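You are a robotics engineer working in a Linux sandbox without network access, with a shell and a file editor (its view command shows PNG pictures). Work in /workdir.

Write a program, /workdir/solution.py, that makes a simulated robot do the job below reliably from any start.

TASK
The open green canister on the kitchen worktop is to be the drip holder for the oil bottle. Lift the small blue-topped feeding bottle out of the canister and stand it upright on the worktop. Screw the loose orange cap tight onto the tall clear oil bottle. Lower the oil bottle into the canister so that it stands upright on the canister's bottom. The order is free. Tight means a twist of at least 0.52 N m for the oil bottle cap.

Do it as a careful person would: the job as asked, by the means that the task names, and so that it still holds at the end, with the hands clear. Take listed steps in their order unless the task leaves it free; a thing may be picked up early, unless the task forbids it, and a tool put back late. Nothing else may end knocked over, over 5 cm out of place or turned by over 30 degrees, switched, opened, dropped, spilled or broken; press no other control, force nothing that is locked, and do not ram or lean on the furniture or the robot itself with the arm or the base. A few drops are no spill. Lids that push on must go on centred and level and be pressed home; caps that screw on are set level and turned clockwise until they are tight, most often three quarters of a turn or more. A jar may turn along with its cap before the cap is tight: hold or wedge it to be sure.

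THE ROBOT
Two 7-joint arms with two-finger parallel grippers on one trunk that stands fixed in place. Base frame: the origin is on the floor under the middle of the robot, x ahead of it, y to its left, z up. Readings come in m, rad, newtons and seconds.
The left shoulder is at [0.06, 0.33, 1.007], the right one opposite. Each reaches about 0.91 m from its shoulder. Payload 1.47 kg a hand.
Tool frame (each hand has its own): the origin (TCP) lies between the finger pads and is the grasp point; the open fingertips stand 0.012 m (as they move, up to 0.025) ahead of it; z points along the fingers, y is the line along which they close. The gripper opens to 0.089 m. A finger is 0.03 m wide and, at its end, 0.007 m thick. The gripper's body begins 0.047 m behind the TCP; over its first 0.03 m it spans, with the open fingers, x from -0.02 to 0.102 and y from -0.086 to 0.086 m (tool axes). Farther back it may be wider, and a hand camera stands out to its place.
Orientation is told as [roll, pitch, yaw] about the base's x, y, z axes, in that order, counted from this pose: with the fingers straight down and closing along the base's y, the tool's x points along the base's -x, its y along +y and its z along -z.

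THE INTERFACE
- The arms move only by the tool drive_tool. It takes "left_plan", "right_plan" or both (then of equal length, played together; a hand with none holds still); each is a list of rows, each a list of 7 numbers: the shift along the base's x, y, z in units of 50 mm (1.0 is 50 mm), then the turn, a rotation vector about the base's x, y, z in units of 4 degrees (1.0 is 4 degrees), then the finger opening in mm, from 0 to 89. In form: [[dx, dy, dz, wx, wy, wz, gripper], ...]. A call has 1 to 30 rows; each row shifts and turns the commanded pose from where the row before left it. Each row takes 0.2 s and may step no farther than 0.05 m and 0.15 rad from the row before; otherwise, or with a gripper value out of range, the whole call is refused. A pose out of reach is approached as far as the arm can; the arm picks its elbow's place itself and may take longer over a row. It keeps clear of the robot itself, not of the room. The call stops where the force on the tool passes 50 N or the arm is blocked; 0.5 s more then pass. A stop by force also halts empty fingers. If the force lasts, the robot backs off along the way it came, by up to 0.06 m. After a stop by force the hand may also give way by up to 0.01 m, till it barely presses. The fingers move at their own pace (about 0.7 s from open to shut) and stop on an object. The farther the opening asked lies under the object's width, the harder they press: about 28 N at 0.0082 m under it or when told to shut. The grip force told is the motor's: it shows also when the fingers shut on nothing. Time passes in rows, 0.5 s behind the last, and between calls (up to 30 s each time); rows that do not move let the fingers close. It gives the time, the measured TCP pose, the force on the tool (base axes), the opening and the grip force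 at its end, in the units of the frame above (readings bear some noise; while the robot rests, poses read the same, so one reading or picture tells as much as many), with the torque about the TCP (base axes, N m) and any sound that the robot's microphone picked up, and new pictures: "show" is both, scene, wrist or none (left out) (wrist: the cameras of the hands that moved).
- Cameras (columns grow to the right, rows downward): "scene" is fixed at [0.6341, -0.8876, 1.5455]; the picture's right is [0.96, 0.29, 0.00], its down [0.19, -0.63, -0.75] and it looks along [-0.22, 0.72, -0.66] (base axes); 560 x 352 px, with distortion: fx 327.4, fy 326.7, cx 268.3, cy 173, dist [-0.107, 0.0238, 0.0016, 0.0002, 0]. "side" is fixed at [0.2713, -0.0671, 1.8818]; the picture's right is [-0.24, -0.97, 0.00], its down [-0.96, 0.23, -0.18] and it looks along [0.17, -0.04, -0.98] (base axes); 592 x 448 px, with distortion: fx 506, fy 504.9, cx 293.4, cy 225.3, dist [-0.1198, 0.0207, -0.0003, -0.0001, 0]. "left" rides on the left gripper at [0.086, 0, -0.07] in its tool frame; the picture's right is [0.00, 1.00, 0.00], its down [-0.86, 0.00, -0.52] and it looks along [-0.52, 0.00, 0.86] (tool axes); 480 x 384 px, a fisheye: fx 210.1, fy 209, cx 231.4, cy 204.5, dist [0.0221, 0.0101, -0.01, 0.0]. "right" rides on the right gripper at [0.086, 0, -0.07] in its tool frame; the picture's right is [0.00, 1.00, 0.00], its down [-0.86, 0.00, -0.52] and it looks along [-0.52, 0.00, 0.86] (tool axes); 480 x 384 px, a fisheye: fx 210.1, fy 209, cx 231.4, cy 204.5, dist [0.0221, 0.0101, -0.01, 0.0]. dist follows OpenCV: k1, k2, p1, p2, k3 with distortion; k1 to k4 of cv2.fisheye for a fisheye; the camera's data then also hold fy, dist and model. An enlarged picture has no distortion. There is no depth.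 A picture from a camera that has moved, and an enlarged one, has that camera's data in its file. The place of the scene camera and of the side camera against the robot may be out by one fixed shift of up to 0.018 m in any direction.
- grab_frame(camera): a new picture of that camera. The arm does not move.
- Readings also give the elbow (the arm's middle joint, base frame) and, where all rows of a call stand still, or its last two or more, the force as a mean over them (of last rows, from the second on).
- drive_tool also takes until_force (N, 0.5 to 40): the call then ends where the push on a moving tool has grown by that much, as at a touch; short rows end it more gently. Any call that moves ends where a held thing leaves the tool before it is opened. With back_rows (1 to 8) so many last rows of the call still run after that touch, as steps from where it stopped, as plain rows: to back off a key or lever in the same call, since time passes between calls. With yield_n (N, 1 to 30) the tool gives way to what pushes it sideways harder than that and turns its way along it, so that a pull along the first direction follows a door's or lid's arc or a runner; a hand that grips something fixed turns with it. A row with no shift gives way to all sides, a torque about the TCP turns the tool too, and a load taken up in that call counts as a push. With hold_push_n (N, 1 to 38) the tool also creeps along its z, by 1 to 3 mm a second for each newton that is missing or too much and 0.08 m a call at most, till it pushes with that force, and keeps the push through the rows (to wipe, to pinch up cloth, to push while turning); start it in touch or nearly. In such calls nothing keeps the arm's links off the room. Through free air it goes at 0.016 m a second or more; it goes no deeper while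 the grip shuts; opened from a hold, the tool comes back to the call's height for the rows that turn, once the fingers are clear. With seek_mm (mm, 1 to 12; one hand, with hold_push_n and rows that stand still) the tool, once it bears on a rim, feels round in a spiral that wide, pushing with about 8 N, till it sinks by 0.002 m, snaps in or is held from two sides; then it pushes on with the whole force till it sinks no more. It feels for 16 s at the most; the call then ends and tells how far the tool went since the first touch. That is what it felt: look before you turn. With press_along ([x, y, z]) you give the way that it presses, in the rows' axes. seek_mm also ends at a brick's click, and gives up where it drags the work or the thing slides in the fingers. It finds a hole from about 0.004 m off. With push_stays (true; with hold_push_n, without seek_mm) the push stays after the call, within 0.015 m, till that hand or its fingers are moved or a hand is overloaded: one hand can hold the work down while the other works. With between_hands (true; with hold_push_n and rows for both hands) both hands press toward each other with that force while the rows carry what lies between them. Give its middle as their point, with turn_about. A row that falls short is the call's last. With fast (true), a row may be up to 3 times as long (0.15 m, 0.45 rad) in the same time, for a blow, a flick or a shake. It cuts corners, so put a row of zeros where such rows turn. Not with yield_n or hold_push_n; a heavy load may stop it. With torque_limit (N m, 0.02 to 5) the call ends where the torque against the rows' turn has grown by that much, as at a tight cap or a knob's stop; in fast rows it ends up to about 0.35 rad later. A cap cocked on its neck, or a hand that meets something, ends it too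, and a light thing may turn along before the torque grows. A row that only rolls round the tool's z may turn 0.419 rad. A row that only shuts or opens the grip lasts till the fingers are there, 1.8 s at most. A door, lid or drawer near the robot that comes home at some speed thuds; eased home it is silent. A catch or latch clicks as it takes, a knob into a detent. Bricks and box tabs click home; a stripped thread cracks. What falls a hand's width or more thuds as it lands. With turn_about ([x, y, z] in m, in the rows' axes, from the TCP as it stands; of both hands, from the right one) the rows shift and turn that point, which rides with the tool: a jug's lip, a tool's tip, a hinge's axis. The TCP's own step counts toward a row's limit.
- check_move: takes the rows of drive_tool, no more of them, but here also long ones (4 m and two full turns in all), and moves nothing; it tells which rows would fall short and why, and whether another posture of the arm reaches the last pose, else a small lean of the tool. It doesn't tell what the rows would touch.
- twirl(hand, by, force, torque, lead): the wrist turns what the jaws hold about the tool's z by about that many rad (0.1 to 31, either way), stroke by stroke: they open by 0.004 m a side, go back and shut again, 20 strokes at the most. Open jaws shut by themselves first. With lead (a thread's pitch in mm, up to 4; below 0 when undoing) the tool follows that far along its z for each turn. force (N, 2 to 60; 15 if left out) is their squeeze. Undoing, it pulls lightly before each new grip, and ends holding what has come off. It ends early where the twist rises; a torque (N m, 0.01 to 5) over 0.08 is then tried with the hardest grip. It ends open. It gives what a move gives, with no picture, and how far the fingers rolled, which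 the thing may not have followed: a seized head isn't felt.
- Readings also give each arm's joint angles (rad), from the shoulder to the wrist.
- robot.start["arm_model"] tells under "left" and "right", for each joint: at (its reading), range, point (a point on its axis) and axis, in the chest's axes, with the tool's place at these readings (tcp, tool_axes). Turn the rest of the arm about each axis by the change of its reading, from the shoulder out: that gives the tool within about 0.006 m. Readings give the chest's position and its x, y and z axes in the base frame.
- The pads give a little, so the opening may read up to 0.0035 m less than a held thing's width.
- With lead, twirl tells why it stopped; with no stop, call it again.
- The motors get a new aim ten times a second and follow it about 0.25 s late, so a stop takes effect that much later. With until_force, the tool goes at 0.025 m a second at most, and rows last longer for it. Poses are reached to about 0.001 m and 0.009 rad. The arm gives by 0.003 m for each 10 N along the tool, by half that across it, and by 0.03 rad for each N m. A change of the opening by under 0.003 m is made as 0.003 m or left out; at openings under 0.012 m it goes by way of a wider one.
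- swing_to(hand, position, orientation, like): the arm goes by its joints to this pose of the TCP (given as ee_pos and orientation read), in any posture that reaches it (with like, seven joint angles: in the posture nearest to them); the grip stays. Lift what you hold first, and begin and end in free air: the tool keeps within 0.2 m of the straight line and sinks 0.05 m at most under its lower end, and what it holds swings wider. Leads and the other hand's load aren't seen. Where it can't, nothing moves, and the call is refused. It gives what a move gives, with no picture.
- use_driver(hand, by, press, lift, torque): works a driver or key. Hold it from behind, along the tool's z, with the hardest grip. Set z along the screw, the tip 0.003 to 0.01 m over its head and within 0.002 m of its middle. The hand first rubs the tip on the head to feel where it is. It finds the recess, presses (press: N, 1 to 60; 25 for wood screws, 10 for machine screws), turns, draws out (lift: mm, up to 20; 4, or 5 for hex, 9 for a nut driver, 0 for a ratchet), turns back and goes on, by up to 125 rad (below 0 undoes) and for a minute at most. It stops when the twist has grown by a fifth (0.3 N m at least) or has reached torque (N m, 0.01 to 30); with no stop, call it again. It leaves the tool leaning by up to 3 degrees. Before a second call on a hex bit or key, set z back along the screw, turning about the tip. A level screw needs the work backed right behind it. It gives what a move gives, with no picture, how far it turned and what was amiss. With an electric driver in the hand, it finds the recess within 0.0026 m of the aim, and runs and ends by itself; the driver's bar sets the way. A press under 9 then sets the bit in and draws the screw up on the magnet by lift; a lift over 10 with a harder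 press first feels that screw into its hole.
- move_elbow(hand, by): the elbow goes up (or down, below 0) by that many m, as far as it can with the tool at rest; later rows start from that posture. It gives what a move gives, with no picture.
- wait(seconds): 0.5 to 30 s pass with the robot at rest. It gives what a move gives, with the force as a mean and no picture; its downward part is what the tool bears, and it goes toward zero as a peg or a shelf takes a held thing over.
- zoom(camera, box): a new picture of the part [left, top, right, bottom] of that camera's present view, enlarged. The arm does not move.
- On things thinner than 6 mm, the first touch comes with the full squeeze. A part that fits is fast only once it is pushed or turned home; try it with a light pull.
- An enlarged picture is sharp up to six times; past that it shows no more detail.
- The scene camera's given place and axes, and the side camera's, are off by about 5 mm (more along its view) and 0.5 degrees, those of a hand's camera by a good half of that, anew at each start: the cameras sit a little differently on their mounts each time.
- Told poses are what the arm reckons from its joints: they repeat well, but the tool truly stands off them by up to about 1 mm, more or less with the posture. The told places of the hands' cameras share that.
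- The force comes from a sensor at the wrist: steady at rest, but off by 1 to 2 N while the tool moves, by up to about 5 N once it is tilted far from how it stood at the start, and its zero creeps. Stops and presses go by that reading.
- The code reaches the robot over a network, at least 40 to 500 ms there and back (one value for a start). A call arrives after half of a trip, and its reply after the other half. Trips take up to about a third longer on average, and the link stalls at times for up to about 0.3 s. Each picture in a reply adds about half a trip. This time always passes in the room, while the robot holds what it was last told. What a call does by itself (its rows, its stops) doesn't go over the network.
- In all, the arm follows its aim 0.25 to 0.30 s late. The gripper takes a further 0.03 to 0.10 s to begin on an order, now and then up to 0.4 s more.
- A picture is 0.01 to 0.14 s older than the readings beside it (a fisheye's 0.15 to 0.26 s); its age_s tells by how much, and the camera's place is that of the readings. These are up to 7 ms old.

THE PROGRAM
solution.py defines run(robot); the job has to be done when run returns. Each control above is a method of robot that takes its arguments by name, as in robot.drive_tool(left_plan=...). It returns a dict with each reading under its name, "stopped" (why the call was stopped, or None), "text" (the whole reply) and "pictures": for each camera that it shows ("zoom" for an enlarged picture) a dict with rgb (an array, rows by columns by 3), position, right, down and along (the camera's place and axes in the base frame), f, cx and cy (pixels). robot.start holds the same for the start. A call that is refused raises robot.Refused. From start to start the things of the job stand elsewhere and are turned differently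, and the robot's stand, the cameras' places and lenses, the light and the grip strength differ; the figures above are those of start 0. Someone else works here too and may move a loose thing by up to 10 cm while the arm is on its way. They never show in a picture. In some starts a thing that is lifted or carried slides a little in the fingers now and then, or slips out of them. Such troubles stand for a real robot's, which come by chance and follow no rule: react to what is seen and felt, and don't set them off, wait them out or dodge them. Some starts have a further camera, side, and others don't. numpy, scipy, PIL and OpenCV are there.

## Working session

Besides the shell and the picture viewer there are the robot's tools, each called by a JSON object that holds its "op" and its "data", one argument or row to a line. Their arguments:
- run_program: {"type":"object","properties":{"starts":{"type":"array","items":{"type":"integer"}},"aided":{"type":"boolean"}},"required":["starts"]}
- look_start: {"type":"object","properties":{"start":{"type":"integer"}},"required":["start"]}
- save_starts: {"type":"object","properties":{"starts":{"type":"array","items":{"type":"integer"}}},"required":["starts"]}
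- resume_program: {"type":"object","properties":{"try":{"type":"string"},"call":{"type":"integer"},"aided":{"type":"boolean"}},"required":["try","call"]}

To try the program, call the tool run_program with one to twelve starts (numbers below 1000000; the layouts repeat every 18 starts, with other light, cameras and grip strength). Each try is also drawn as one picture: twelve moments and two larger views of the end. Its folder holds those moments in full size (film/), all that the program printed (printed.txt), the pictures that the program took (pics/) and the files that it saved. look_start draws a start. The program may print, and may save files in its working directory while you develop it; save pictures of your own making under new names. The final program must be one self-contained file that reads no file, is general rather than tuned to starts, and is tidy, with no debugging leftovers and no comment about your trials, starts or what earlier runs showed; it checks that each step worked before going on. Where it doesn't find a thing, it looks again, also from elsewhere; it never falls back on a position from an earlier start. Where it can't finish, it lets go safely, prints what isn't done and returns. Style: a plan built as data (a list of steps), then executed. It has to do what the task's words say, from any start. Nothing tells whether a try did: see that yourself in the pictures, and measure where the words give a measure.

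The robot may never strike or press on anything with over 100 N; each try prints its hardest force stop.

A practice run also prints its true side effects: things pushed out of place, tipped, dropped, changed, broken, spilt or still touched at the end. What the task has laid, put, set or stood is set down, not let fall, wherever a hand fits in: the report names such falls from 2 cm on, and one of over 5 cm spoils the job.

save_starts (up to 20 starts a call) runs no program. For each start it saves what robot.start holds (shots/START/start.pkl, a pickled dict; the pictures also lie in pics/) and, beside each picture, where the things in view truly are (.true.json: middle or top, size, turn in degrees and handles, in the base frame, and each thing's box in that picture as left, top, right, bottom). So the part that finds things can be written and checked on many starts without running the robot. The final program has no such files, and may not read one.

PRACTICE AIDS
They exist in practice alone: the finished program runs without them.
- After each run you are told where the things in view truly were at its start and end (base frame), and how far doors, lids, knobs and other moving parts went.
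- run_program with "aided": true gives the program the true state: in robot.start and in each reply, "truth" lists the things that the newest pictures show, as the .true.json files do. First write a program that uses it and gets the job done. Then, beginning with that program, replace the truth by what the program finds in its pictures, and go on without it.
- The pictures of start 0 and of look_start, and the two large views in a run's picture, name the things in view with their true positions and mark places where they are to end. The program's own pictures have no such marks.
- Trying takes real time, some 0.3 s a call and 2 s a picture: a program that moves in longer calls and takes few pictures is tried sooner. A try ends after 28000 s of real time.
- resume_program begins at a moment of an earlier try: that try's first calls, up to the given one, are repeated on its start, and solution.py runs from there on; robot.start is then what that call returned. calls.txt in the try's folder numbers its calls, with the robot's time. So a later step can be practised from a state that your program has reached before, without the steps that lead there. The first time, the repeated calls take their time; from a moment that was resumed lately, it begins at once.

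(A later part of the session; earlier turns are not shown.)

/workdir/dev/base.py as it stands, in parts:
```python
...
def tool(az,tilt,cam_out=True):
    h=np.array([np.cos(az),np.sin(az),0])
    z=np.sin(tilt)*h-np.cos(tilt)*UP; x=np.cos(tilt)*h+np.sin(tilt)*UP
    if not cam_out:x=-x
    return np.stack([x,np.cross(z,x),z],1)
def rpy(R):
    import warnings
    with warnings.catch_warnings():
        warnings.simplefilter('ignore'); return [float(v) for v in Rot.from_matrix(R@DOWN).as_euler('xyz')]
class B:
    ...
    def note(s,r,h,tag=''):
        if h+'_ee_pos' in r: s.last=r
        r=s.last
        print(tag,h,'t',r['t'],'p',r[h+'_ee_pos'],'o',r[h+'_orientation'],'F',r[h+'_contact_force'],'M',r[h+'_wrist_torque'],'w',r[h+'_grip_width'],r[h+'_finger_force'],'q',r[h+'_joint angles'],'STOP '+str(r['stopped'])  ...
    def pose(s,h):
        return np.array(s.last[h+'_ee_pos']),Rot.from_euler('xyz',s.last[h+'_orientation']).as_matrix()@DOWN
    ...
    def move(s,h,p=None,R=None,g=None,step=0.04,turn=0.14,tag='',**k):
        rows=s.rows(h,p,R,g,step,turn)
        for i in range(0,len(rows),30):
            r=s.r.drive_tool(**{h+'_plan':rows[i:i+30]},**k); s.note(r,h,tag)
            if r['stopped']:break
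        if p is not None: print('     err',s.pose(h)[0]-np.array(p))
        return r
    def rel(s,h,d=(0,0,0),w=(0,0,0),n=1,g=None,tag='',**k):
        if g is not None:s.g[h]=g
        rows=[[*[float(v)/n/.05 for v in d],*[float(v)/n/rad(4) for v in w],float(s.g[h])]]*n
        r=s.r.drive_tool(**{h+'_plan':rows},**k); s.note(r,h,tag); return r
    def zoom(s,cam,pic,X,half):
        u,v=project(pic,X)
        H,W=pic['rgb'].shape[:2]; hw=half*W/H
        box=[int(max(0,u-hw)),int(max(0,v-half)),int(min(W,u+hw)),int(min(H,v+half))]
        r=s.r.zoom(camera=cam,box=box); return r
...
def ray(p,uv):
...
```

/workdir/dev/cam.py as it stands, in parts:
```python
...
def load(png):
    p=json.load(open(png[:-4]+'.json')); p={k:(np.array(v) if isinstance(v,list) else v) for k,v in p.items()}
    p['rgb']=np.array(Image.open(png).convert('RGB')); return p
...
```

View /workdir/runs/002_start0/film.png

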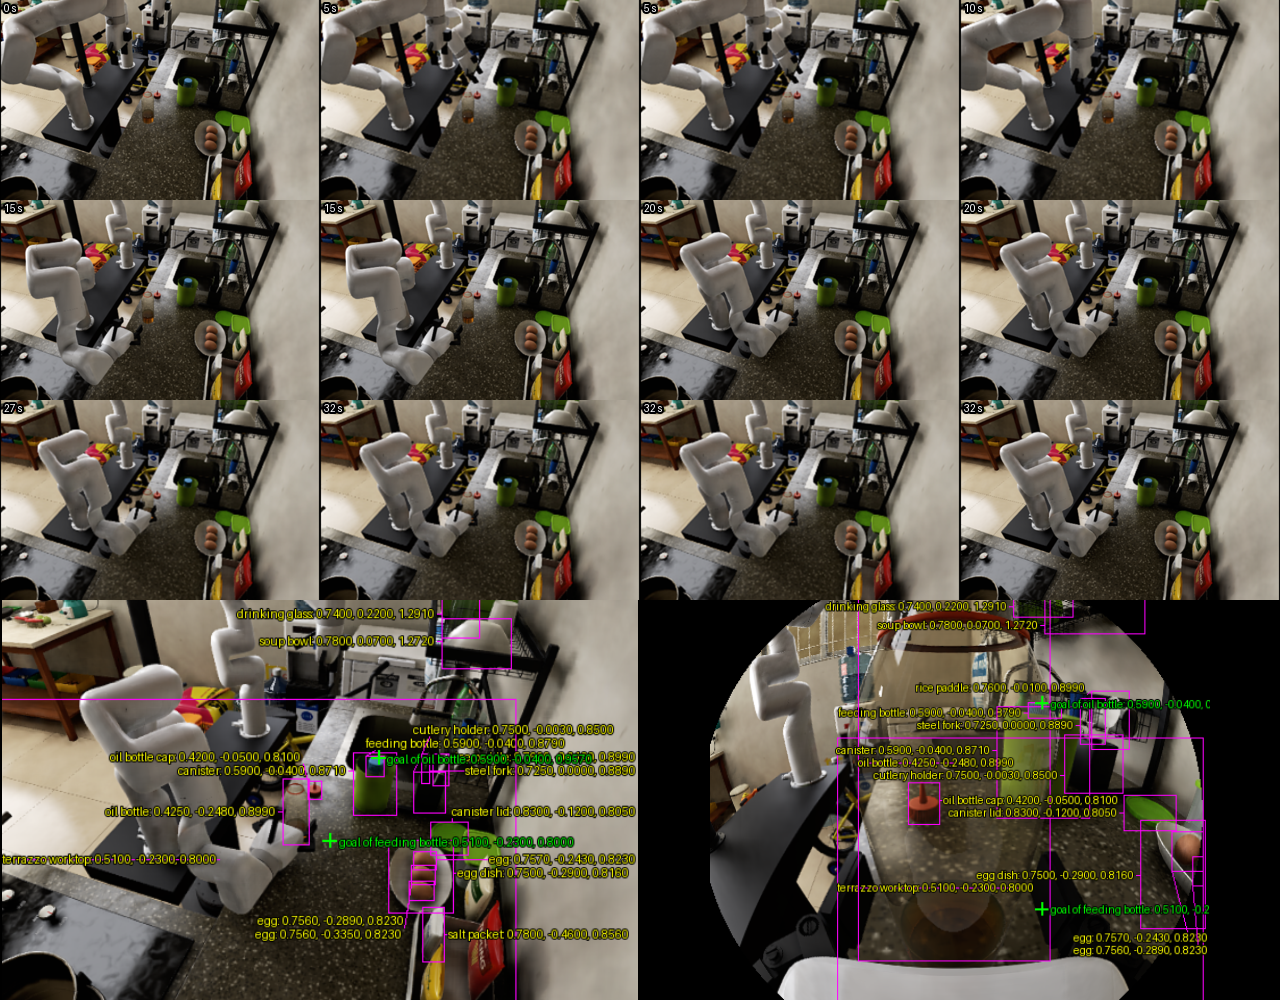

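```bash
cd /workdir/dev; cat > mont.py <<'E'
import sys
from PIL import Image, ImageDraw
def mont(files,out,cols=3,cell=(480,480)):
    rows=(len(files)+cols-1)//cols
    M=Image.new('RGB',(cell[0]*cols,cell[1]*rows))
    for k,f in enumerate(files):
        im=Image.open(f).convert('RGB') if isinstance(f,str) else Image.fromarray(f)
        s=min(cell[0]/im.width,cell[1]/im.height); im=im.resize((int(im.width*s),int(im.height*s)),Image.LANCZOS)
        if isinstance(f,str): ImageDraw.Draw(im).text((2,2),'/'.join(f.split('/')[-3::2]),fill=(255,255,0))
        M.paste(im,((k%cols)*cell[0],(k//cols)*cell[1]))
    M.save(out)
if __name__=='__main__':
    w,h=map(int,sys.argv[2].split('x')); mont(sys.argv[3:],'/tmp/m.png',int(sys.argv[1]),(w,h))
E
P=../runs/002_start0/pics; python3 mont.py 3 480x440 $P/001_left.png $P/002_zoom.png $P/004_zoom.png $P/006_zoom.png $P/012_right.png $P/013_zoom.png $P/014_zoom.png $P/016_right.png $P/019_right.png; cat ../runs/002_start0/calls.txt | head -8
```

```text
1 2.3 s drive_tool
2 2.7 s zoom
3 4.7 s drive_tool
4 5.2 s zoom
5 5.7 s zoom
6 8.1 s drive_tool
7 10.0 s drive_tool
8 10.3 s check_move
```

View /tmp/m.png

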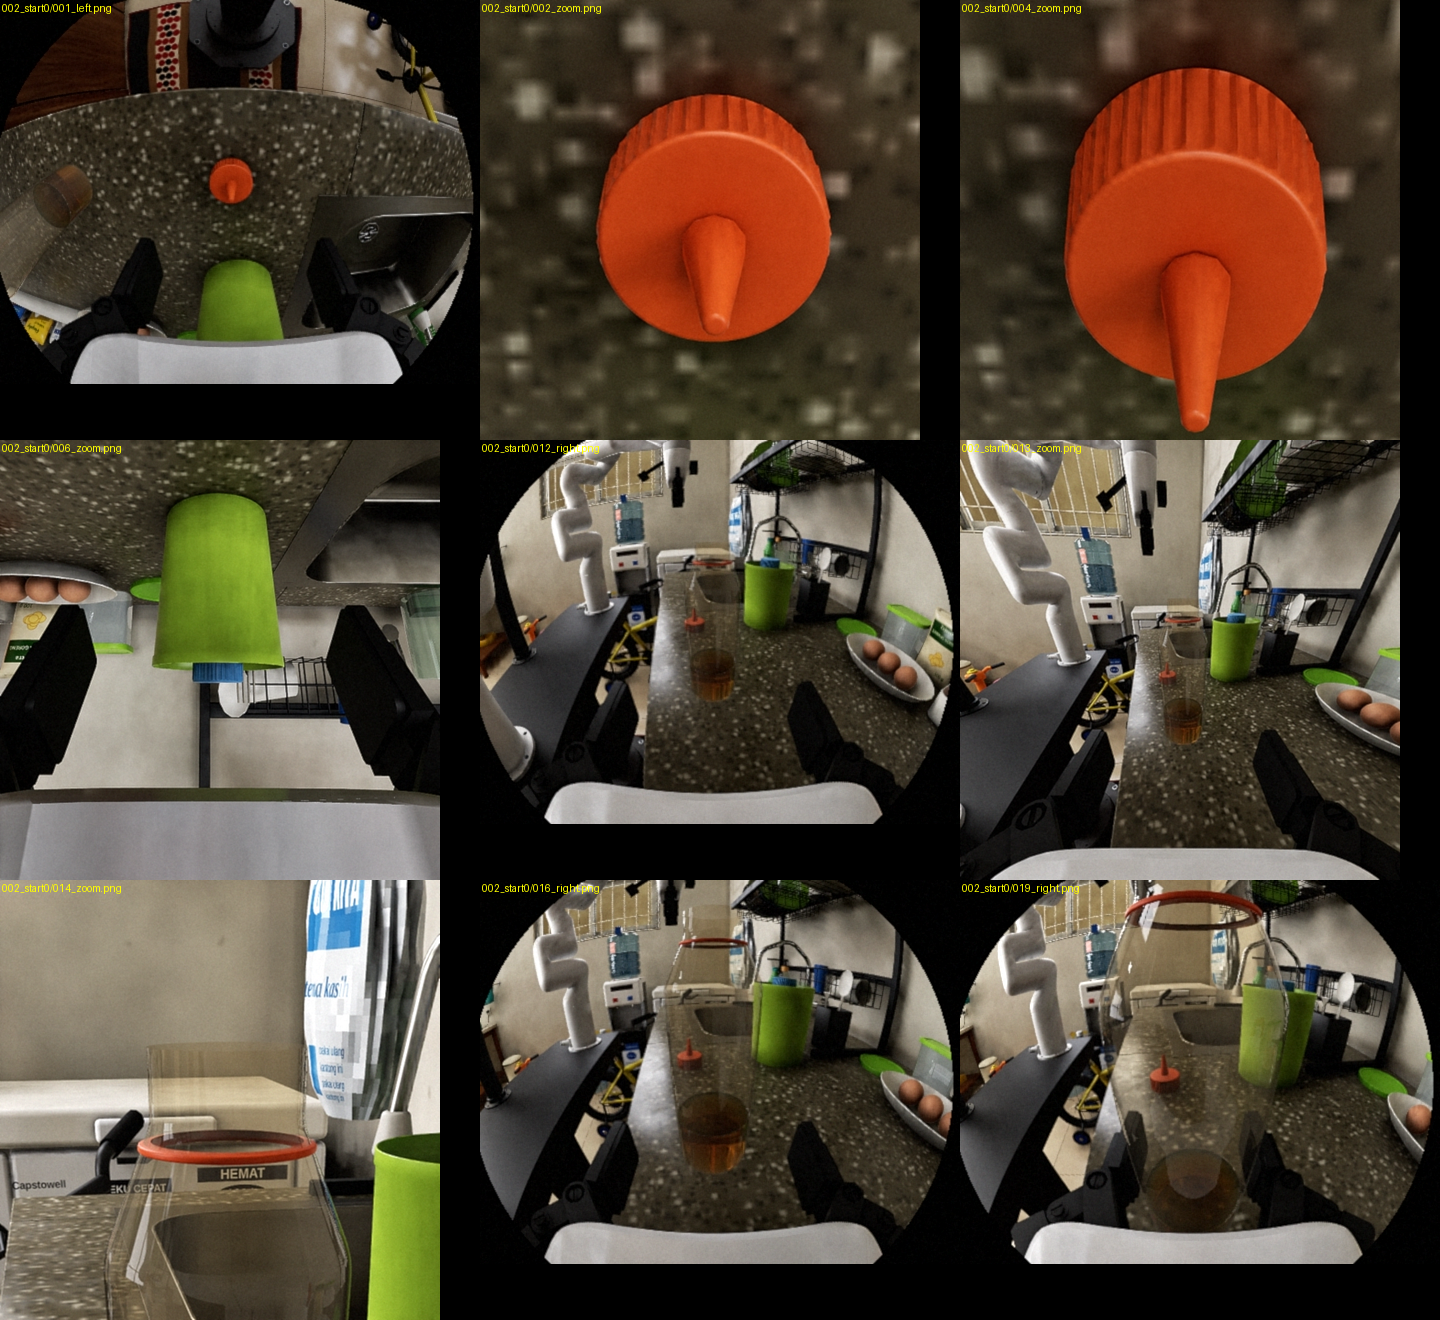

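```bash
cd /workdir/dev; python3 - <<'E'
from cam import *
np.set_printoptions(precision=4,suppress=True)
P='../runs/002_start0/pics/'
def onplane(p,uv,c):
    o=p['position']; n=np.r_[c[:2]-o[:2],0]; n/=np.linalg.norm(n); v=ray(p,np.array(uv,float))
    X=o+v*(((np.r_[c[:2],0]-o)@n)/(v@n))[...,None]; return np.stack([(X-np.r_[c[:2],0])@np.array([n[1],-n[0],0]),X[...,2]],-1)
k=480/440
p=load(P+'014_zoom.png'); print(p['rgb'].shape); c=np.array([.425,-.248])
print('ring',onplane(p,np.array([(137,268),(317,268)])*k,c)); print('neck',onplane(p,np.array([(147,166),(305,166)])*k,c)); print('body',onplane(p,np.array([(106,400),(350,400)])*k,c))
p=load(P+'004_zoom.png'); c=np.array([.42,-.05]); print('spout',onplane(p,np.array([(234,422),(219,415),(250,415),(202,275),(270,275),(105,262),(366,262)])*k,c))
p=load(P+'006_zoom.png'); c=np.array([.59,-.04]); print('can',onplane(p,np.array([(193,240),(244,240),(153,222),(284,224),(167,72),(267,72)])*k,c))
E
cat > e2.py <<'E'
def run(robot):
    b=B(robot)
    bot=np.array(b.T['oil bottle']['centre']); can=np.array(b.T['canister']['centre']); cap=np.array(b.T['oil bottle cap']['centre'])
    Rl=tool(rad(-45),0)
    p=cap+[0,0,0.12]
    b.move('left',p+[0,0,.1],tool(rad(-110),0,True))
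    r=b.move('left',p,Rl,g=60,show='wrist')
    b.move('left',cap+[0,0,0.03],Rl)
    r=b.rel('left',d=(0,0,-0.02),n=5,until_force=3)
    r=b.rel('left',d=(0,0,0.012),g=45)
    r=b.rel('left',d=(0,0,-0.02),n=5,until_force=3,show='wrist')
    r=b.rel('left',d=(0,0,0.003))
    r=b.rel('left',g=0,show='wrist')
    r=b.rel('left',d=(0,0,0.05),n=2,show='wrist')
    b.zoom('left',r['pictures']['left'],b.pose('left')[0],70)
    b.move('left',[0.42,0.02,1.08],Rl)
    az=rad(80); R=tool(az,rad(90)); g=np.array([bot[0],bot[1],0.875]); pre=g-0.12*R[:,2]
    b.move('right',[pre[0],pre[1],1.15])
    r=robot.swing_to(hand='right',position=[float(pre[0]),float(pre[1]),1.0],orientation=rpy(R),like=[-0.4,0.3,0,2.2,1.4,1.6,-2.8]); b.note(r,'right')
    r=b.move('right',pre,R)
    r=b.move('right',g,R)
    r=b.rel('right',g=0)
    r=b.rel('right',d=(0,0,0.01),n=2)
    w=np.array([0.43,-0.10,0.885])
    r=b.move('right',w,R,step=.02)
    r=b.rel('right',d=(0,0,-0.02),n=5,until_force=3)
    w=b.pose('right')[0]
    r=b.move('left',[w[0],w[1],1.08],Rl,show='wrist')
    b.zoom('left',r['pictures']['left'],[w[0],w[1],0.98],40)
    r=b.move('left',[w[0],w[1],1.025],Rl,show='both')
    b.zoom('left',r['pictures']['left'],[w[0],w[1],0.98],60)
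    r=robot.grab_frame(camera='right'); print([t for t in r['truth'] if 'oil' in t['name']])
    r=b.rel('left',d=(0,0,-0.03),n=10,until_force=4,show='both',tag='SEAT')
    r=robot.wait(seconds=0.5); b.note(r,'left'); b.note(r,'right')
    r=robot.grab_frame(camera='right'); print([t for t in r['truth'] if 'oil' in t['name']])
E
cat base.py e2.py > ../solution.py
```

```text
(480, 480, 3)
ring [[-0.0201  0.9775]
 [ 0.0228  0.9775]]
neck [[-0.0168  0.999 ]
 [ 0.0189  0.999 ]]
body [[-0.0296  0.946 ]
 [ 0.033   0.9459]]
spout [[-0.0015  0.8482]
 [ 0.0007  0.8469]
 [-0.0039  0.8468]
 [ 0.0037  0.8169]
 [-0.0073  0.8168]
 [ 0.0196  0.814 ]
 [-0.0231  0.8137]]
can [[ 0.019   0.9508]
 [-0.0234  0.9507]
 [ 0.0536  0.9367]
 [-0.0575  0.9381]
 [ 0.0496  0.7881]
 [-0.0545  0.7896]]
```

{"op": "run_program", "data": {
  "starts": [0],
  "aided": true
}}

```text
start 0: the program ran to its end; ended at 44 s after 27 calls; force stops 0; side effects: oil bottle is still touched; oil bottle/cap is still touched; picture: runs/003_start0/film.png
truly, at the start (base frame, m): feeding bottle middle [0.59, -0.04, 0.879], turned -90.0 degrees; terrazzo worktop top [0.51, -0.23, 0.8], turned -90.0 degrees; oil bottle middle [0.425, -0.248, 0.899], turned 177.0 degrees; canister middle [0.59, -0.04, 0.871], turned -90.0 degrees; drinking glass middle [0.74, 0.22, 1.291], turned -90.0 degrees; soup bowl middle [0.78, 0.07, 1.272], turned -90.0 degrees; oil bottle cap middle [0.42, -0.05, 0.81], turned -90.0 degrees
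truly, at the end (base frame, m): feeding bottle middle [0.59, -0.04, 0.879], turned -90.0 degrees; terrazzo worktop top [0.51, -0.23, 0.8], turned -90.0 degrees; oil bottle middle [0.43, -0.099, 0.899], turned 177.0 degrees; canister middle [0.59, -0.04, 0.871], turned -90.0 degrees; oil bottle cap middle [0.431, -0.099, 0.995], turned -90.0 degrees; steel fork middle [0.725, 0.0, 0.889], turned -178.0 degrees; cutlery holder middle [0.75, -0.003, 0.85], turned -90.0 degrees; rice paddle middle [0.76, -0.01, 0.899], turned 0.0 degrees; egg middle [0.757, -0.243, 0.823], turned -5.0 degrees; egg dish middle [0.75, -0.29, 0.816], turned -90.0 degrees; egg middle [0.756, -0.289, 0.823], turned -2.0 degrees; egg middle [0.756, -0.335, 0.823], turned 0.0 degrees; canister lid middle [0.83, -0.12, 0.805], turned -90.0 degrees; training cup middle [0.831, 0.037, 0.946], turned -12.0 degrees
4, -0.11] w 0.0564 27.2 q [-0.463, 0.419, -0.019, 2.426, 1.278, 1.667, -2.861] 
 right t 30.3 p [0.4249, -0.2483, 0.8852] o [-0.745, 1.571, -2.483] F [-0.2, 0.1, -2.4] M [0.1, -0.04, -0.07] w 0.0564 27.1 q [-0.463, 0.384, -0.019, 2.438, 1.278, 1.674, -2.84] 
 right t 32.8 p [0.4299, -0.1005, 0.8851] o [0.125, 1.571, -1.623] F [-0.3, 0.3, -2.2] M [0.05, -0.05, -0.08] w 0.0564 27.3 q [-0.237, 0.326, 0.204, 2.555, 1.686, 1.473, -2.885] 
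     err [-0.0001 -0.0005  0.0001]
 right t 34.5 p [0.4302, -0.1004, 0.875] o [-2.197, 1.571, 2.341] F [-0.2, 0.0, -0.3] M [0.06, 0.01, -0.03] w 0.0564 27.1 q [-0.234, 0.367, 0.201, 2.541, 1.682, 1.471, -2.909] STOP stopped in row 5 (right hand): the force on the tool changed by as much as was asked; the commanded pose now lies on the row's line, as far along as the tool got
 left t 36.2 p [0.4298, -0.1008, 1.0805] o [-0.002, -0.002, 2.353] F [0.3, 0.1, -0.6] M [-0.01, 0.05, 0.0] w 0.0412 27.4 q [0.733, 0.34, 0.171, 1.281, -0.059, 1.525, 0.108] 
     err [-0.0004 -0.0004  0.0005]
 left t 38.0 p [0.4302, -0.0999, 1.0253] o [0.002, 0.007, 2.362] F [-0.1, -0.4, 0.1] M [0.07, -0.02, 0.0] w 0.0412 27.3 q [0.719, 0.311, 0.171, 1.482, -0.052, 1.346, 0.113] 
     err [0.     0.0005 0.0003]
[{'name': 'oil bottle', 'centre': [0.43, -0.099, 0.899], 'size': [0.062, 0.062, 0.198], 'yaw': 177.0, 'tilt': 0, 'foot_top_z': [0.8, 0.998]}, {'name': 'oil bottle cap', 'centre': [0.431, -0.1, 1.008], 'size': [0.042, 0.042, 0.02], 'yaw': -90.0, 'tilt': 0, 'foot_top_z': [0.998, 1.018]}]
SEAT left t 41.4 p [0.4306, -0.0998, 1.0116] o [-0.001, 0.005, 2.362] F [-0.2, 0.0, 0.2] M [0.06, -0.11, 0.0] w 0.0412 28.1 q [0.717, 0.314, 0.171, 1.517, -0.056, 1.311, 0.115] STOP stopped in row 7 (left hand): the force on the tool changed by as much as was asked; the commanded pose now lies on the row's line, as far along as the tool got
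 left t 42.9 p [0.4306, -0.0998, 1.0116] o [-0.001, 0.003, 2.362] F [-0.1, 0.3, 0.2] M [0.1, -0.06, -0.01] w 0.0412 27.4 q [0.719, 0.314, 0.171, 1.515, -0.056, 1.312, 0.115] 
 right t 42.9 p [0.4303, -0.1005, 0.8751] o [-1.311, 1.571, -3.06] F [0.2, -0.3, 0.0] M [-0.02, 0.06, -0.05] w 0.0564 27.1 q [-0.234, 0.365, 0.201, 2.541, 1.682, 1.47, -2.906] 
[{'name': 'oil bottle', 'centre': [0.43, -0.099, 0.899], 'size': [0.062, 0.062, 0.198], 'yaw': 177.0, 'tilt': 0, 'foot_top_z': [0.8, 0.998]}, {'name': 'oil bottle cap', 'centre': [0.431, -0.1, 0.995], 'size': [0.042, 0.042, 0.02], 'yaw': -90.0, 'tilt': 0, 'foot_top_z': [0.984, 1.005]}]
```

```bash
cd /workdir/dev; head -16 ../runs/003_start0/printed.txt | cut -c1-230; P=../runs/003_start0/pics; ls $P | grep png | tr '\n' ' '; tail -3 ../runs/003_start0/calls.txt;  python3 mont.py 4 400x340 $(ls $P/*.png | tail -12)
```

```text
 left t 2.5 p [0.4203, -0.05, 1.0297] o [0.002, 0.002, 1.222] F [0.1, 0.0, 0.0] M [0.0, 0.02, 0.0] w 0.0887 0.0 q [0.656, 0.155, 0.169, 1.674, -0.024, 1.314, -1.089] 
     err [ 0.0003  0.     -0.0003]
 left t 5.2 p [0.4204, -0.0501, 0.9294] o [-0.002, -0.007, 2.353] F [-0.2, 0.2, 0.2] M [-0.03, -0.03, 0.0] w 0.0601 0.0 q [0.719, 0.218, 0.101, 1.88, -0.026, 1.051, 0.042] 
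     err [ 0.0004 -0.0001 -0.0006]
 left t 6.7 p [0.4196, -0.0495, 0.8401] o [-0.005, 0.003, 2.362] F [0.2, 0.5, -0.4] M [-0.07, 0.04, 0.0] w 0.0601 0.0 q [0.719, 0.332, 0.101, 2.004, -0.052, 0.805, 0.07] 
     err [-0.0004  0.0005  0.0001]
 left t 8.9 p [0.4204, -0.0503, 0.8215] o [-0.004, 0.005, 2.362] F [0.4, -0.3, 0.6] M [0.04, 0.03, 0.01] w 0.0601 0.0 q [0.719, 0.367, 0.099, 2.012, -0.058, 0.759, 0.075] STOP stopped in row 5 (left hand): the force on the tool ch
 left t 10.5 p [0.4202, -0.0501, 0.8328] o [-0.004, 0.005, 2.362] F [-0.2, -0.1, -0.3] M [0.01, -0.04, -0.01] w 0.045 0.1 q [0.717, 0.346, 0.101, 2.007, -0.054, 0.785, 0.072] 
 left t 12.2 p [0.4204, -0.0501, 0.824] o [-0.004, 0.005, 2.362] F [0.1, 0.0, 0.6] M [0.07, 0.02, -0.01] w 0.045 0.0 q [0.717, 0.363, 0.101, 2.011, -0.058, 0.766, 0.073] STOP stopped in row 4 (left hand): the force on the tool cha
 left t 13.4 p [0.4203, -0.0502, 0.8268] o [-0.004, 0.005, 2.362] F [0.4, 0.2, 0.0] M [-0.04, 0.05, -0.01] w 0.045 0.1 q [0.717, 0.356, 0.103, 2.011, -0.058, 0.771, 0.073] 
 left t 15.2 p [0.4204, -0.0501, 0.8269] o [-0.004, 0.005, 2.362] F [0.3, 0.0, -0.1] M [0.0, 0.04, 0.0] w 0.0412 27.8 q [0.717, 0.356, 0.103, 2.009, -0.058, 0.771, 0.075] 
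 left t 16.5 p [0.4191, -0.0497, 0.8763] o [-0.004, 0.005, 2.362] F [0.1, 0.4, -0.3] M [-0.05, 0.01, 0.0] w 0.0412 27.5 q [0.71, 0.274, 0.113, 1.97, -0.044, 0.895, 0.066] 
 left t 19.3 p [0.4207, 0.0198, 1.0811] o [-0.002, -0.002, 2.353] F [0.3, 0.2, -0.5] M [-0.03, 0.04, 0.0] w 0.0412 27.6 q [0.621, -0.007, 0.089, 1.723, -0.002, 1.428, -0.079] 
     err [ 0.0007 -0.0002  0.0011]
 right t 20.9 p [0.4048, -0.3663, 1.1497] o [0.002, 0.003, 0.0] F [0.3, 0.3, -0.4] M [-0.04, 0.03, -0.01] w 0.0887 0.0 q [1.169, -0.709, -0.771, 1.871, -0.482, 1.798, -2.723] 
     err [ 0.0006 -0.0001 -0.0003]
000_left.png 000_right.png 000_scene.png 000_side.png 002_left.png 008_left.png 010_left.png 011_left.png 013_zoom.png 026_left.png 027_zoom.png 028_left.png 028_scene.png 029_zoom.png 030_right.png 031_left.png 031_scene.png 033_right.png 25 41.4 s drive_tool
26 42.9 s wait
27 43.2 s grab_frame
```

View /tmp/m.png

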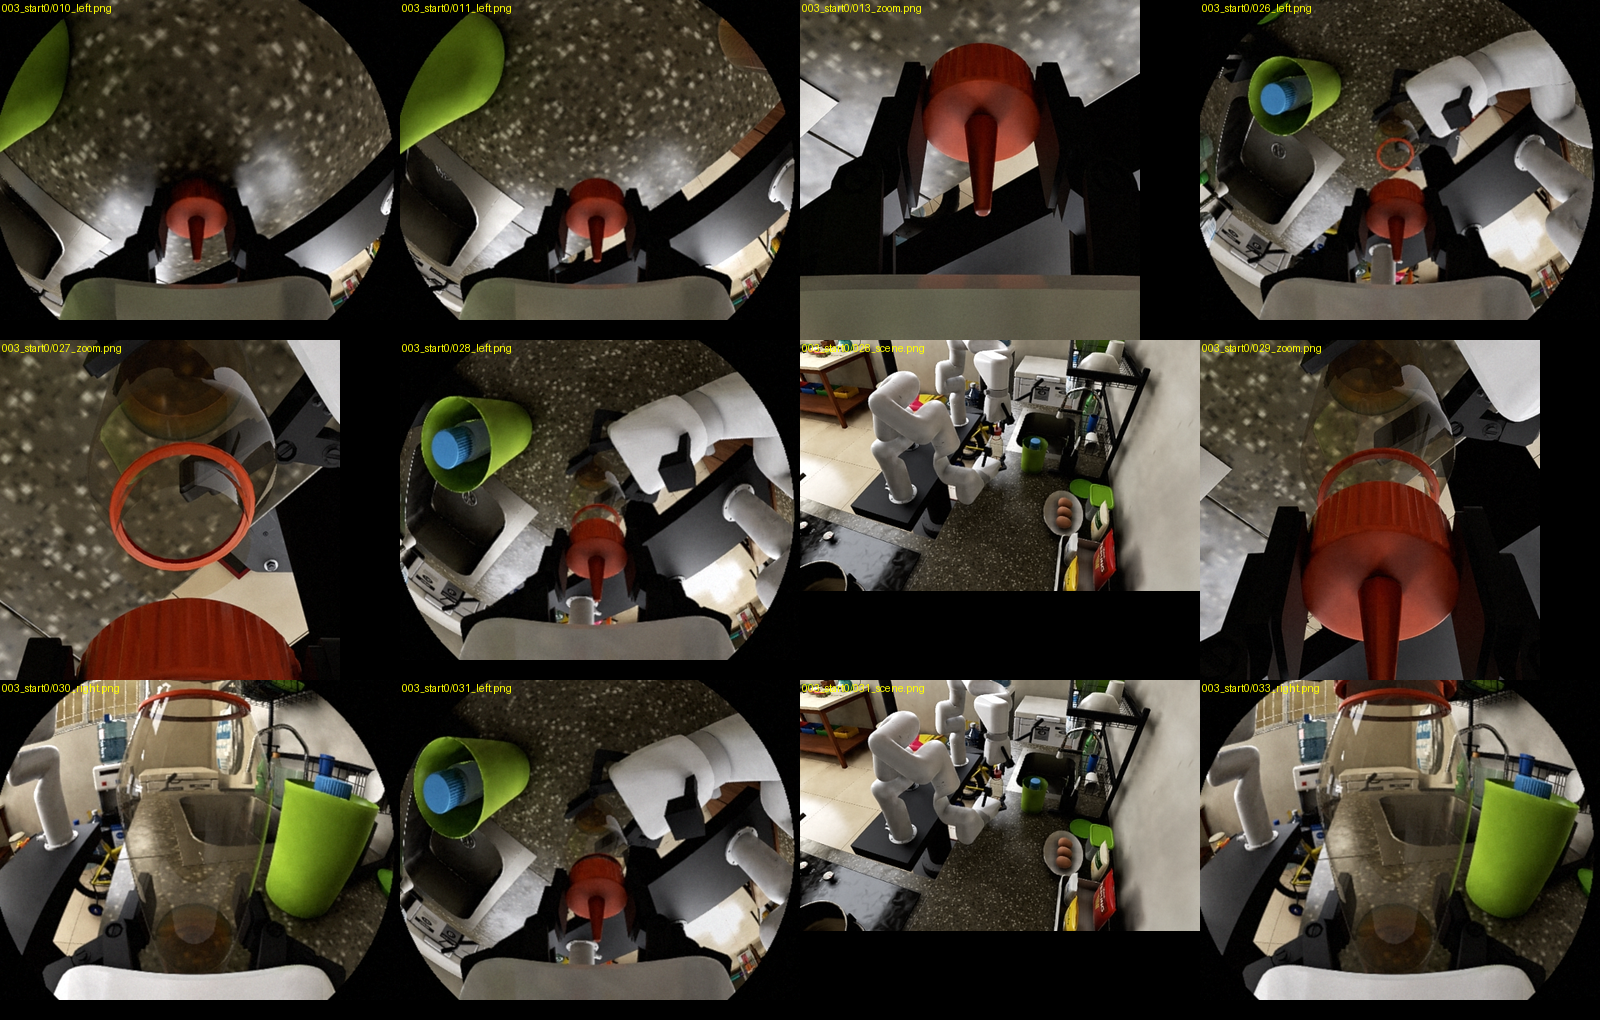

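```bash
cd /workdir/dev; cat > e3.py <<'E'
def tr(robot):
    r=robot.grab_frame(camera='left'); print('    TRUE',[(t['name'],t['centre'],t['yaw'],t['tilt'],t['foot_top_z']) for t in r['truth'] if 'oil' in t['name']])
def run(robot):
    b=B(robot)
    for i in range(14):
        r=b.rel('left',w=(0,0,-0.7),n=4,hold_push_n=5,torque_limit=0.3,tag='turn%d'%i); b.note(r,'right'); tr(robot)
        if r['stopped']: print(r['text']); break
        if b.last['left_joint angles'][6]<-2.2:
            b.rel('left',g=55); b.rel('left',w=(0,0,4.8),n=12); b.rel('left',g=0)
    for i in range(8):
        r=b.rel('left',w=(0,0,-0.03),n=2,tag='tight%d'%i); b.note(r,'right'); tr(robot)
        if abs(r['left_wrist_torque'][2])>0.75: break
    robot.grab_frame(camera='right')
    b.rel('left',g=60); b.rel('left',d=(0,0,0.06),n=2); b.rel('right',g=89,show='both')
E
cat base.py e3.py > ../solution.py
```

```text
(no output)
```

{"op": "resume_program", "data": {
  "try": "003_start0",
  "call": 26,
  "aided": true
}}

```text
start 0: the program ran to its end; ended at 79 s after 33 calls; force stops 0; side effects: none; picture: runs/004_start0/film.png
truly, at the start (base frame, m): feeding bottle middle [0.59, -0.04, 0.879], turned -90.0 degrees; terrazzo worktop top [0.51, -0.23, 0.8], turned -90.0 degrees; oil bottle middle [0.425, -0.248, 0.899], turned 177.0 degrees; canister middle [0.59, -0.04, 0.871], turned -90.0 degrees; drinking glass middle [0.74, 0.22, 1.291], turned -90.0 degrees; soup bowl middle [0.78, 0.07, 1.272], turned -90.0 degrees; oil bottle cap middle [0.42, -0.05, 0.81], turned -90.0 degrees
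truly, at the end (base frame, m): feeding bottle middle [0.59, -0.04, 0.879], turned -90.0 degrees; terrazzo worktop top [0.51, -0.23, 0.8], turned -90.0 degrees; oil bottle middle [0.431, -0.1, 0.899], turned 176.0 degrees; canister middle [0.59, -0.04, 0.871], turned -90.0 degrees; oil bottle cap middle [0.431, -0.1, 0.992], turned 10.0 degrees; steel fork middle [0.725, 0.0, 0.889], turned -178.0 degrees; cutlery holder middle [0.75, -0.003, 0.85], turned -90.0 degrees; rice paddle middle [0.76, -0.01, 0.899], turned 0.0 degrees; egg middle [0.757, -0.243, 0.823], turned -5.0 degrees; egg dish middle [0.75, -0.29, 0.816], turned -90.0 degrees; egg middle [0.756, -0.289, 0.823], turned -2.0 degrees; egg middle [0.756, -0.335, 0.823], turned 0.0 degrees; canister lid middle [0.83, -0.12, 0.805], turned -90.0 degrees; training cup middle [0.831, 0.037, 0.946], turned -12.0 degrees; soup bowl middle [0.78, 0.07, 1.272], turned -90.0 degrees
.4307, -0.0997, 1.0057] o [0.002, 0.002, 2.683] F [0.1, -0.5, -0.3] M [-0.02, 0.03, 0.6] w 0.0415 27.8 q [0.689, 0.319, 0.204, 1.529, -0.065, 1.299, 0.443] 
 right t 68.0 p [0.4308, -0.1004, 0.8751] o [-0.232, 1.571, -2.009] F [-0.1, 0.9, 0.0] M [0.02, -0.04, -0.65] w 0.0564 26.9 q [-0.234, 0.354, 0.204, 2.56, 1.716, 1.463, -2.92] 
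    TRUE [('oil bottle', [0.431, -0.099, 0.899], 175.0, 0, [0.8, 0.998]), ('oil bottle cap', [0.431, -0.099, 0.992], 13.0, 0, [0.982, 1.002])]
tight3 left t 69.8 p [0.4307, -0.0997, 1.0057] o [0.002, 0.002, 2.655] F [-0.3, -0.8, -0.6] M [0.03, -0.02, 0.65] w 0.0415 28.1 q [0.686, 0.319, 0.208, 1.529, -0.066, 1.299, 0.414] 
 right t 69.8 p [0.4308, -0.1004, 0.8751] o [-0.26, 1.571, -2.038] F [0.0, 0.9, 0.0] M [0.01, -0.03, -0.69] w 0.0564 27.0 q [-0.234, 0.354, 0.204, 2.56, 1.717, 1.463, -2.922] 
    TRUE [('oil bottle', [0.431, -0.099, 0.899], 175.0, 0, [0.8, 0.998]), ('oil bottle cap', [0.431, -0.099, 0.992], 11.0, 0, [0.982, 1.002])]
tight4 left t 71.4 p [0.4307, -0.0997, 1.0057] o [0.002, 0.002, 2.625] F [0.2, -0.6, -0.6] M [0.0, 0.06, 0.72] w 0.0415 28.0 q [0.684, 0.319, 0.211, 1.529, -0.068, 1.299, 0.386] 
 right t 71.4 p [0.4308, -0.1004, 0.8751] o [-0.321, 1.571, -2.101] F [0.2, 1.0, -0.1] M [0.04, -0.04, -0.72] w 0.0564 26.9 q [-0.234, 0.353, 0.206, 2.562, 1.719, 1.463, -2.922] 
    TRUE [('oil bottle', [0.431, -0.099, 0.899], 175.0, 0, [0.8, 0.998]), ('oil bottle cap', [0.431, -0.099, 0.992], 10.0, 0, [0.982, 1.002])]
tight5 left t 73.1 p [0.4307, -0.0997, 1.0056] o [0.002, 0.002, 2.597] F [0.0, -0.2, -0.1] M [-0.06, 0.03, 0.78] w 0.0415 28.2 q [0.681, 0.319, 0.215, 1.529, -0.068, 1.299, 0.358] 
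 right t 73.1 p [0.4308, -0.1004, 0.8751] o [-0.344, 1.571, -2.124] F [-0.1, 1.2, 0.2] M [0.03, -0.03, -0.81] w 0.0564 26.8 q [-0.234, 0.353, 0.206, 2.564, 1.721, 1.463, -2.922] 
    TRUE [('oil bottle', [0.431, -0.099, 0.899], 175.0, 0, [0.8, 0.998]), ('oil bottle cap', [0.431, -0.099, 0.992], 8.0, 0, [0.982, 1.002])]
 left t 75.5 p [0.4307, -0.0997, 1.0056] o [0.002, 0.002, 2.569] F [0.4, 0.0, -0.4] M [0.0, 0.06, 0.0] w 0.0595 0.0 q [0.679, 0.319, 0.218, 1.529, -0.07, 1.299, 0.332] 
 left t 76.7 p [0.4307, -0.0994, 1.0649] o [0.002, 0.002, 2.569] F [0.3, 0.0, -0.8] M [0.01, 0.04, 0.01] w 0.0595 0.1 q [0.684, 0.328, 0.223, 1.349, -0.07, 1.471, 0.33] 
 right t 78.1 p [0.4307, -0.1005, 0.8751] o [-0.185, 1.571, -1.944] F [-0.2, -0.1, -0.4] M [0.02, -0.03, -0.06] w 0.0887 0.1 q [-0.234, 0.361, 0.202, 2.546, 1.693, 1.468, -2.913]
```

```bash
cd /workdir/dev; grep -v '^[a-z_]* *[a-z ]*:' ../runs/004_start0/printed.txt | head -30 | sed -e 's/ q \[.*\]//' -e "s/('oil bottle'/(b/; s/('oil bottle cap'/(c/" | cut -c1-260; cat ../runs/004_start0/calls.txt | tail -3
```

```text
turn0 left t 44.6 p [0.4307, -0.1006, 1.0113] o [0.0, 0.003, 1.66] F [-0.5, 2.1, 5.2] M [0.1, -0.05, 0.04] w 0.0412 27.5 
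 right t 44.6 p [0.4305, -0.1006, 0.8752] o [-1.969, 1.567, 2.564] F [-0.3, -1.0, 0.2] M [0.07, 0.08, -0.14] w 0.0564 27.1 
    TRUE [(b, [0.431, -0.1, 0.899], 177.0, 0, [0.8, 0.998]), (c, [0.431, -0.1, 0.994], -131.0, 0, [0.984, 1.004])]
turn1 left t 46.7 p [0.4304, -0.1005, 1.0108] o [0.0, 0.007, 0.962] F [-1.1, 1.8, 4.1] M [0.13, 0.01, 0.04] w 0.0412 27.7 
 right t 46.7 p [0.4304, -0.1007, 0.8752] o [-2.107, 1.571, 2.428] F [0.7, -0.5, -0.6] M [0.15, 0.09, -0.12] w 0.0564 27.1 
    TRUE [(b, [0.43, -0.1, 0.899], 177.0, 0, [0.8, 0.998]), (c, [0.431, -0.1, 0.994], -170.0, 0, [0.984, 1.004])]
turn2 left t 48.8 p [0.4305, -0.1003, 1.0105] o [-0.002, 0.007, 0.26] F [-1.5, 2.0, 5.5] M [0.09, 0.07, 0.01] w 0.0412 28.0 
 right t 48.8 p [0.4304, -0.1006, 0.8752] o [-1.979, 1.571, 2.553] F [0.4, -0.3, -1.1] M [0.31, 0.09, -0.06] w 0.0564 27.1 
    TRUE [(b, [0.43, -0.1, 0.899], 177.0, 0, [0.8, 0.998]), (c, [0.43, -0.1, 0.993], 149.0, 0, [0.983, 1.003])]
turn3 left t 50.9 p [0.4304, -0.1001, 1.01] o [-0.003, 0.007, -0.443] F [-1.2, 1.1, 4.1] M [0.06, 0.13, 0.03] w 0.0412 27.8 
 right t 50.9 p [0.4304, -0.1005, 0.8751] o [-1.497, 1.571, 3.037] F [0.4, -0.7, -1.3] M [0.11, 0.06, -0.11] w 0.0564 27.3 
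    TRUE [(b, [0.43, -0.1, 0.899], 177.0, 0, [0.8, 0.998]), (c, [0.43, -0.1, 0.993], 109.0, 0, [0.983, 1.003])]
 left t 53.0 p [0.4298, -0.1, 1.0095] o [-0.002, 0.005, -0.442] F [0.3, -0.1, -0.2] M [0.01, 0.04, -0.01] w 0.0552 0.1 
 left t 56.2 p [0.4306, -0.1005, 1.0068] o [0.004, 0.0, -1.922] F [0.2, 0.0, 0.1] M [0.0, 0.03, 0.0] w 0.0552 0.0 
 left t 57.5 p [0.4303, -0.1, 1.0066] o [0.0, 0.0, -1.922] F [0.0, -0.1, 0.1] M [0.04, 0.07, 0.01] w 0.0415 28.0 
turn4 left t 59.1 p [0.4305, -0.1, 1.0063] o [0.002, 0.002, -2.623] F [-1.0, 0.7, 5.3] M [0.19, 0.24, 0.04] w 0.0415 28.3 
 right t 59.1 p [0.4306, -0.1005, 0.8751] o [-1.194, 1.571, -2.943] F [0.7, -0.2, -0.7] M [-0.16, -0.18, -0.18] w 0.0564 27.6 
    TRUE [(b, [0.43, -0.1, 0.899], 177.0, 0, [0.8, 0.998]), (c, [0.431, -0.1, 0.992], 69.0, 0, [0.982, 1.002])]
turn5 left t 61.1 p [0.4304, -0.0998, 1.0058] o [0.002, 0.002, 2.957] F [-1.6, 1.1, 4.1] M [0.01, 0.08, 0.04] w 0.0415 28.1 
 right t 61.1 p [0.4306, -0.1005, 0.8751] o [-0.124, 1.571, -1.875] F [1.2, -0.6, -1.8] M [0.1, 0.05, -0.11] w 0.0564 26.8 
    TRUE [(b, [0.43, -0.099, 0.899], 177.0, 0, [0.8, 0.998]), (c, [0.43, -0.099, 0.992], 29.0, 0, [0.982, 1.002])]
turn6 left t 62.9 p [0.43, -0.0997, 1.0058] o [0.0, -0.002, 2.733] F [-0.4, 0.6, 0.4] M [0.07, 0.08, -0.56] w 0.0415 28.4 STOP stopped in row 3 (left hand): the torque grew by the amount asked; the commanded pose is now the measured one
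 right t 62.9 p [0.4299, -0.1001, 0.8752] o [-1.509, 1.571, 3.034] F [-0.6, 0.0, 0.7] M [0.07, -0.01, 0.51] w 0.0564 27.2 STOP stopped in row 3 (left hand): the torque grew by the amount asked; the commanded pose is now the measured one
    TRUE [(b, [0.43, -0.099, 0.899], 177.0, 0, [0.8, 0.998]), (c, [0.43, -0.1, 0.992], 16.0, 0, [0.982, 1.002])]
left joints allow a turn about the tool's z of: [3.665, -2.618]
stopped in row 3 (left hand): the torque grew by the amount asked; the commanded pose is now the measured one
tight0 left t 64.6 p [0.4305, -0.0999, 1.0057] o [0.002, 0.002, 2.721] F [0.5, -0.7, -0.4] M [0.05, 0.07, -0.13] w 0.0415 28.3 
 right t 64.6 p [0.4307, -0.1005, 0.8751] o [-0.302, 1.571, -2.058] F [-0.2, 0.3, 0.2] M [-0.23, -0.12, 0.09] w 0.0564 27.7 
    TRUE [(b, [0.431, -0.1, 0.899], 177.0, 0, [0.8, 0.998]), (c, [0.431, -0.1, 0.992], 15.0, 0, [0.982, 1.002])]
tight1 left t 66.3 p [0.4307, -0.0997, 1.0057] o [0.002, 0.002, 2.704] F [0.1, -0.1, -0.2] M [-0.01, 0.05, 0.3] w 0.0415 27.6 
57 75.5 s drive_tool
58 76.7 s drive_tool
59 78.1 s drive_tool
```

```bash
cd /workdir/dev; cat > e4.py <<'E'
def tr(robot):
    r=robot.grab_frame(camera='left'); return [(t['centre'],t['yaw'],t['tilt']) for t in r['truth'] if 'oil' in t['name']]
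def run(robot):
    b=B(robot); b.note=lambda r,h,tag='':setattr(b,'last',r)
    for i in range(14):
        r=b.rel('left',w=(0,0,-0.06),n=2); print(i,r['left_orientation'][2],r['left_wrist_torque'],r['right_wrist_torque'],r['stopped'],tr(robot),[l for l in r['text'].split('\n') if 'sound' in l or 'crack' in l or 'heard' in l])
    for i in range(10):
        r=b.rel('left',w=(0,0,0.04),n=2); print(i,r['left_orientation'][2],r['left_wrist_torque'],r['right_wrist_torque'],r['stopped'],tr(robot))
E
cat base.py e4.py > ../solution.py
```

```text
(no output)
```

{"op": "resume_program", "data": {
  "try": "004_start0",
  "call": 53,
  "aided": true
}}

```text
start 0: the program ran to its end; ended at 113 s after 48 calls; force stops 0; side effects: oil bottle is still touched; oil bottle/cap is still touched; picture: runs/005_start0/film.png
truly, at the start (base frame, m): feeding bottle middle [0.59, -0.04, 0.879], turned -90.0 degrees; terrazzo worktop top [0.51, -0.23, 0.8], turned -90.0 degrees; oil bottle middle [0.425, -0.248, 0.899], turned 177.0 degrees; canister middle [0.59, -0.04, 0.871], turned -90.0 degrees; drinking glass middle [0.74, 0.22, 1.291], turned -90.0 degrees; soup bowl middle [0.78, 0.07, 1.272], turned -90.0 degrees; oil bottle cap middle [0.42, -0.05, 0.81], turned -90.0 degrees
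truly, at the end (base frame, m): feeding bottle middle [0.59, -0.04, 0.879], turned -90.0 degrees; terrazzo worktop top [0.51, -0.23, 0.8], turned -90.0 degrees; oil bottle middle [0.43, -0.1, 0.899], turned -174.0 degrees; canister middle [0.59, -0.04, 0.871], turned -90.0 degrees; oil bottle cap middle [0.43, -0.1, 0.992], turned 18.0 degrees; steel fork middle [0.725, 0.0, 0.889], turned -178.0 degrees; cutlery holder middle [0.75, -0.003, 0.85], turned -90.0 degrees; rice paddle middle [0.76, -0.01, 0.899], turned 0.0 degrees; egg middle [0.757, -0.243, 0.823], turned -5.0 degrees; egg dish middle [0.75, -0.29, 0.816], turned -90.0 degrees; egg middle [0.756, -0.289, 0.823], turned -2.0 degrees; egg middle [0.756, -0.335, 0.823], turned 0.0 degrees; canister lid middle [0.83, -0.12, 0.805], turned -90.0 degrees; training cup middle [0.831, 0.037, 0.946], turned -12.0 degrees
0.899], 175.0, 0), ([0.431, -0.099, 0.992], -3.0, 0)] []
4 2.325 [0.06, 0.02, 0.75] [0.02, -0.13, -0.8] None [([0.43, -0.099, 0.899], 175.0, 0), ([0.43, -0.099, 0.992], -2.0, 0)] []
5 2.267 [0.0, 0.01, 0.68] [0.04, -0.06, -0.73] None [([0.431, -0.1, 0.899], 175.0, 0), ([0.431, -0.1, 0.992], -2.0, 0)] []
6 2.211 [0.05, 0.0, 0.92] [0.14, -0.02, -0.99] None [([0.431, -0.1, 0.899], 175.0, 0), ([0.431, -0.1, 0.992], -3.0, 0)] []
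7 2.155 [0.0, 0.0, 1.13] [0.1, -0.03, -1.2] None [([0.431, -0.1, 0.899], 174.0, 0), ([0.431, -0.1, 0.992], -3.0, 0)] []
8 2.098 [0.05, 0.01, 1.17] [0.02, -0.04, -1.26] None [([0.431, -0.1, 0.899], 174.0, 0), ([0.431, -0.1, 0.992], -3.0, 0)] []
9 2.035 [-0.02, 0.03, 1.05] [0.02, -0.02, -1.13] None [([0.431, -0.1, 0.899], 175.0, 0), ([0.431, -0.099, 0.992], -3.0, 0)] []
10 1.967 [-0.01, -0.02, 0.82] [0.14, 0.01, -0.9] None [([0.431, -0.1, 0.899], 175.0, 0), ([0.431, -0.1, 0.992], -3.0, 0)] []
11 1.906 [0.03, -0.06, 0.73] [-0.06, -0.04, -0.79] None [([0.431, -0.1, 0.899], 175.0, 0), ([0.431, -0.1, 0.992], -2.0, 0)] []
12 1.848 [0.01, 0.01, 0.91] [0.07, -0.02, -0.97] None [([0.431, -0.1, 0.899], 175.0, 0), ([0.431, -0.099, 0.992], -3.0, 0)] []
13 1.787 [0.11, 0.08, 0.81] [0.04, -0.01, -0.86] None [([0.431, -0.1, 0.899], 175.0, 0), ([0.431, -0.1, 0.992], -2.0, 0)] []
0 1.808 [0.08, 0.02, 0.25] [0.19, -0.01, -0.32] None [([0.431, -0.1, 0.899], 176.0, 0), ([0.431, -0.1, 0.992], -1.0, 0)]
1 1.831 [0.09, 0.05, -0.33] [-0.05, -0.02, 0.24] None [([0.43, -0.1, 0.899], 177.0, 0), ([0.431, -0.1, 0.992], 0.0, 0)]
2 1.861 [0.09, 0.04, -0.81] [0.1, -0.03, 0.7] None [([0.43, -0.1, 0.899], 178.0, 0), ([0.43, -0.1, 0.992], 2.0, 0)]
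3 1.904 [-0.09, 0.03, -0.59] [-0.04, -0.02, 0.49] None [([0.43, -0.1, 0.899], -179.0, 0), ([0.43, -0.1, 0.992], 4.0, 0)]
4 1.944 [-0.02, 0.05, -0.58] [0.1, 0.03, 0.48] None [([0.431, -0.1, 0.899], -177.0, 0), ([0.431, -0.1, 0.992], 6.0, 0)]
5 1.977 [0.05, 0.12, -0.8] [0.04, -0.02, 0.7] None [([0.43, -0.1, 0.899], -175.0, 0), ([0.43, -0.1, 0.992], 9.0, 0)]
6 2.014 [-0.04, -0.05, -0.97] [0.01, -0.03, 0.86] None [([0.43, -0.1, 0.899], -174.0, 0), ([0.43, -0.1, 0.992], 10.0, 0)]
7 2.054 [0.07, 0.06, -0.97] [0.05, 0.04, 0.9] None [([0.43, -0.1, 0.899], -174.0, 0), ([0.431, -0.1, 0.992], 13.0, 0)]
8 2.091 [-0.01, 0.01, -0.97] [0.13, 0.04, 0.88] None [([0.43, -0.1, 0.899], -174.0, 0), ([0.431, -0.1, 0.992], 15.0, 0)]
9 2.14 [0.06, 0.03, -0.85] [-0.04, -0.03, 0.76] None [([0.43, -0.1, 0.899], -174.0, 0), ([0.43, -0.1, 0.992], 18.0, 0)]
```

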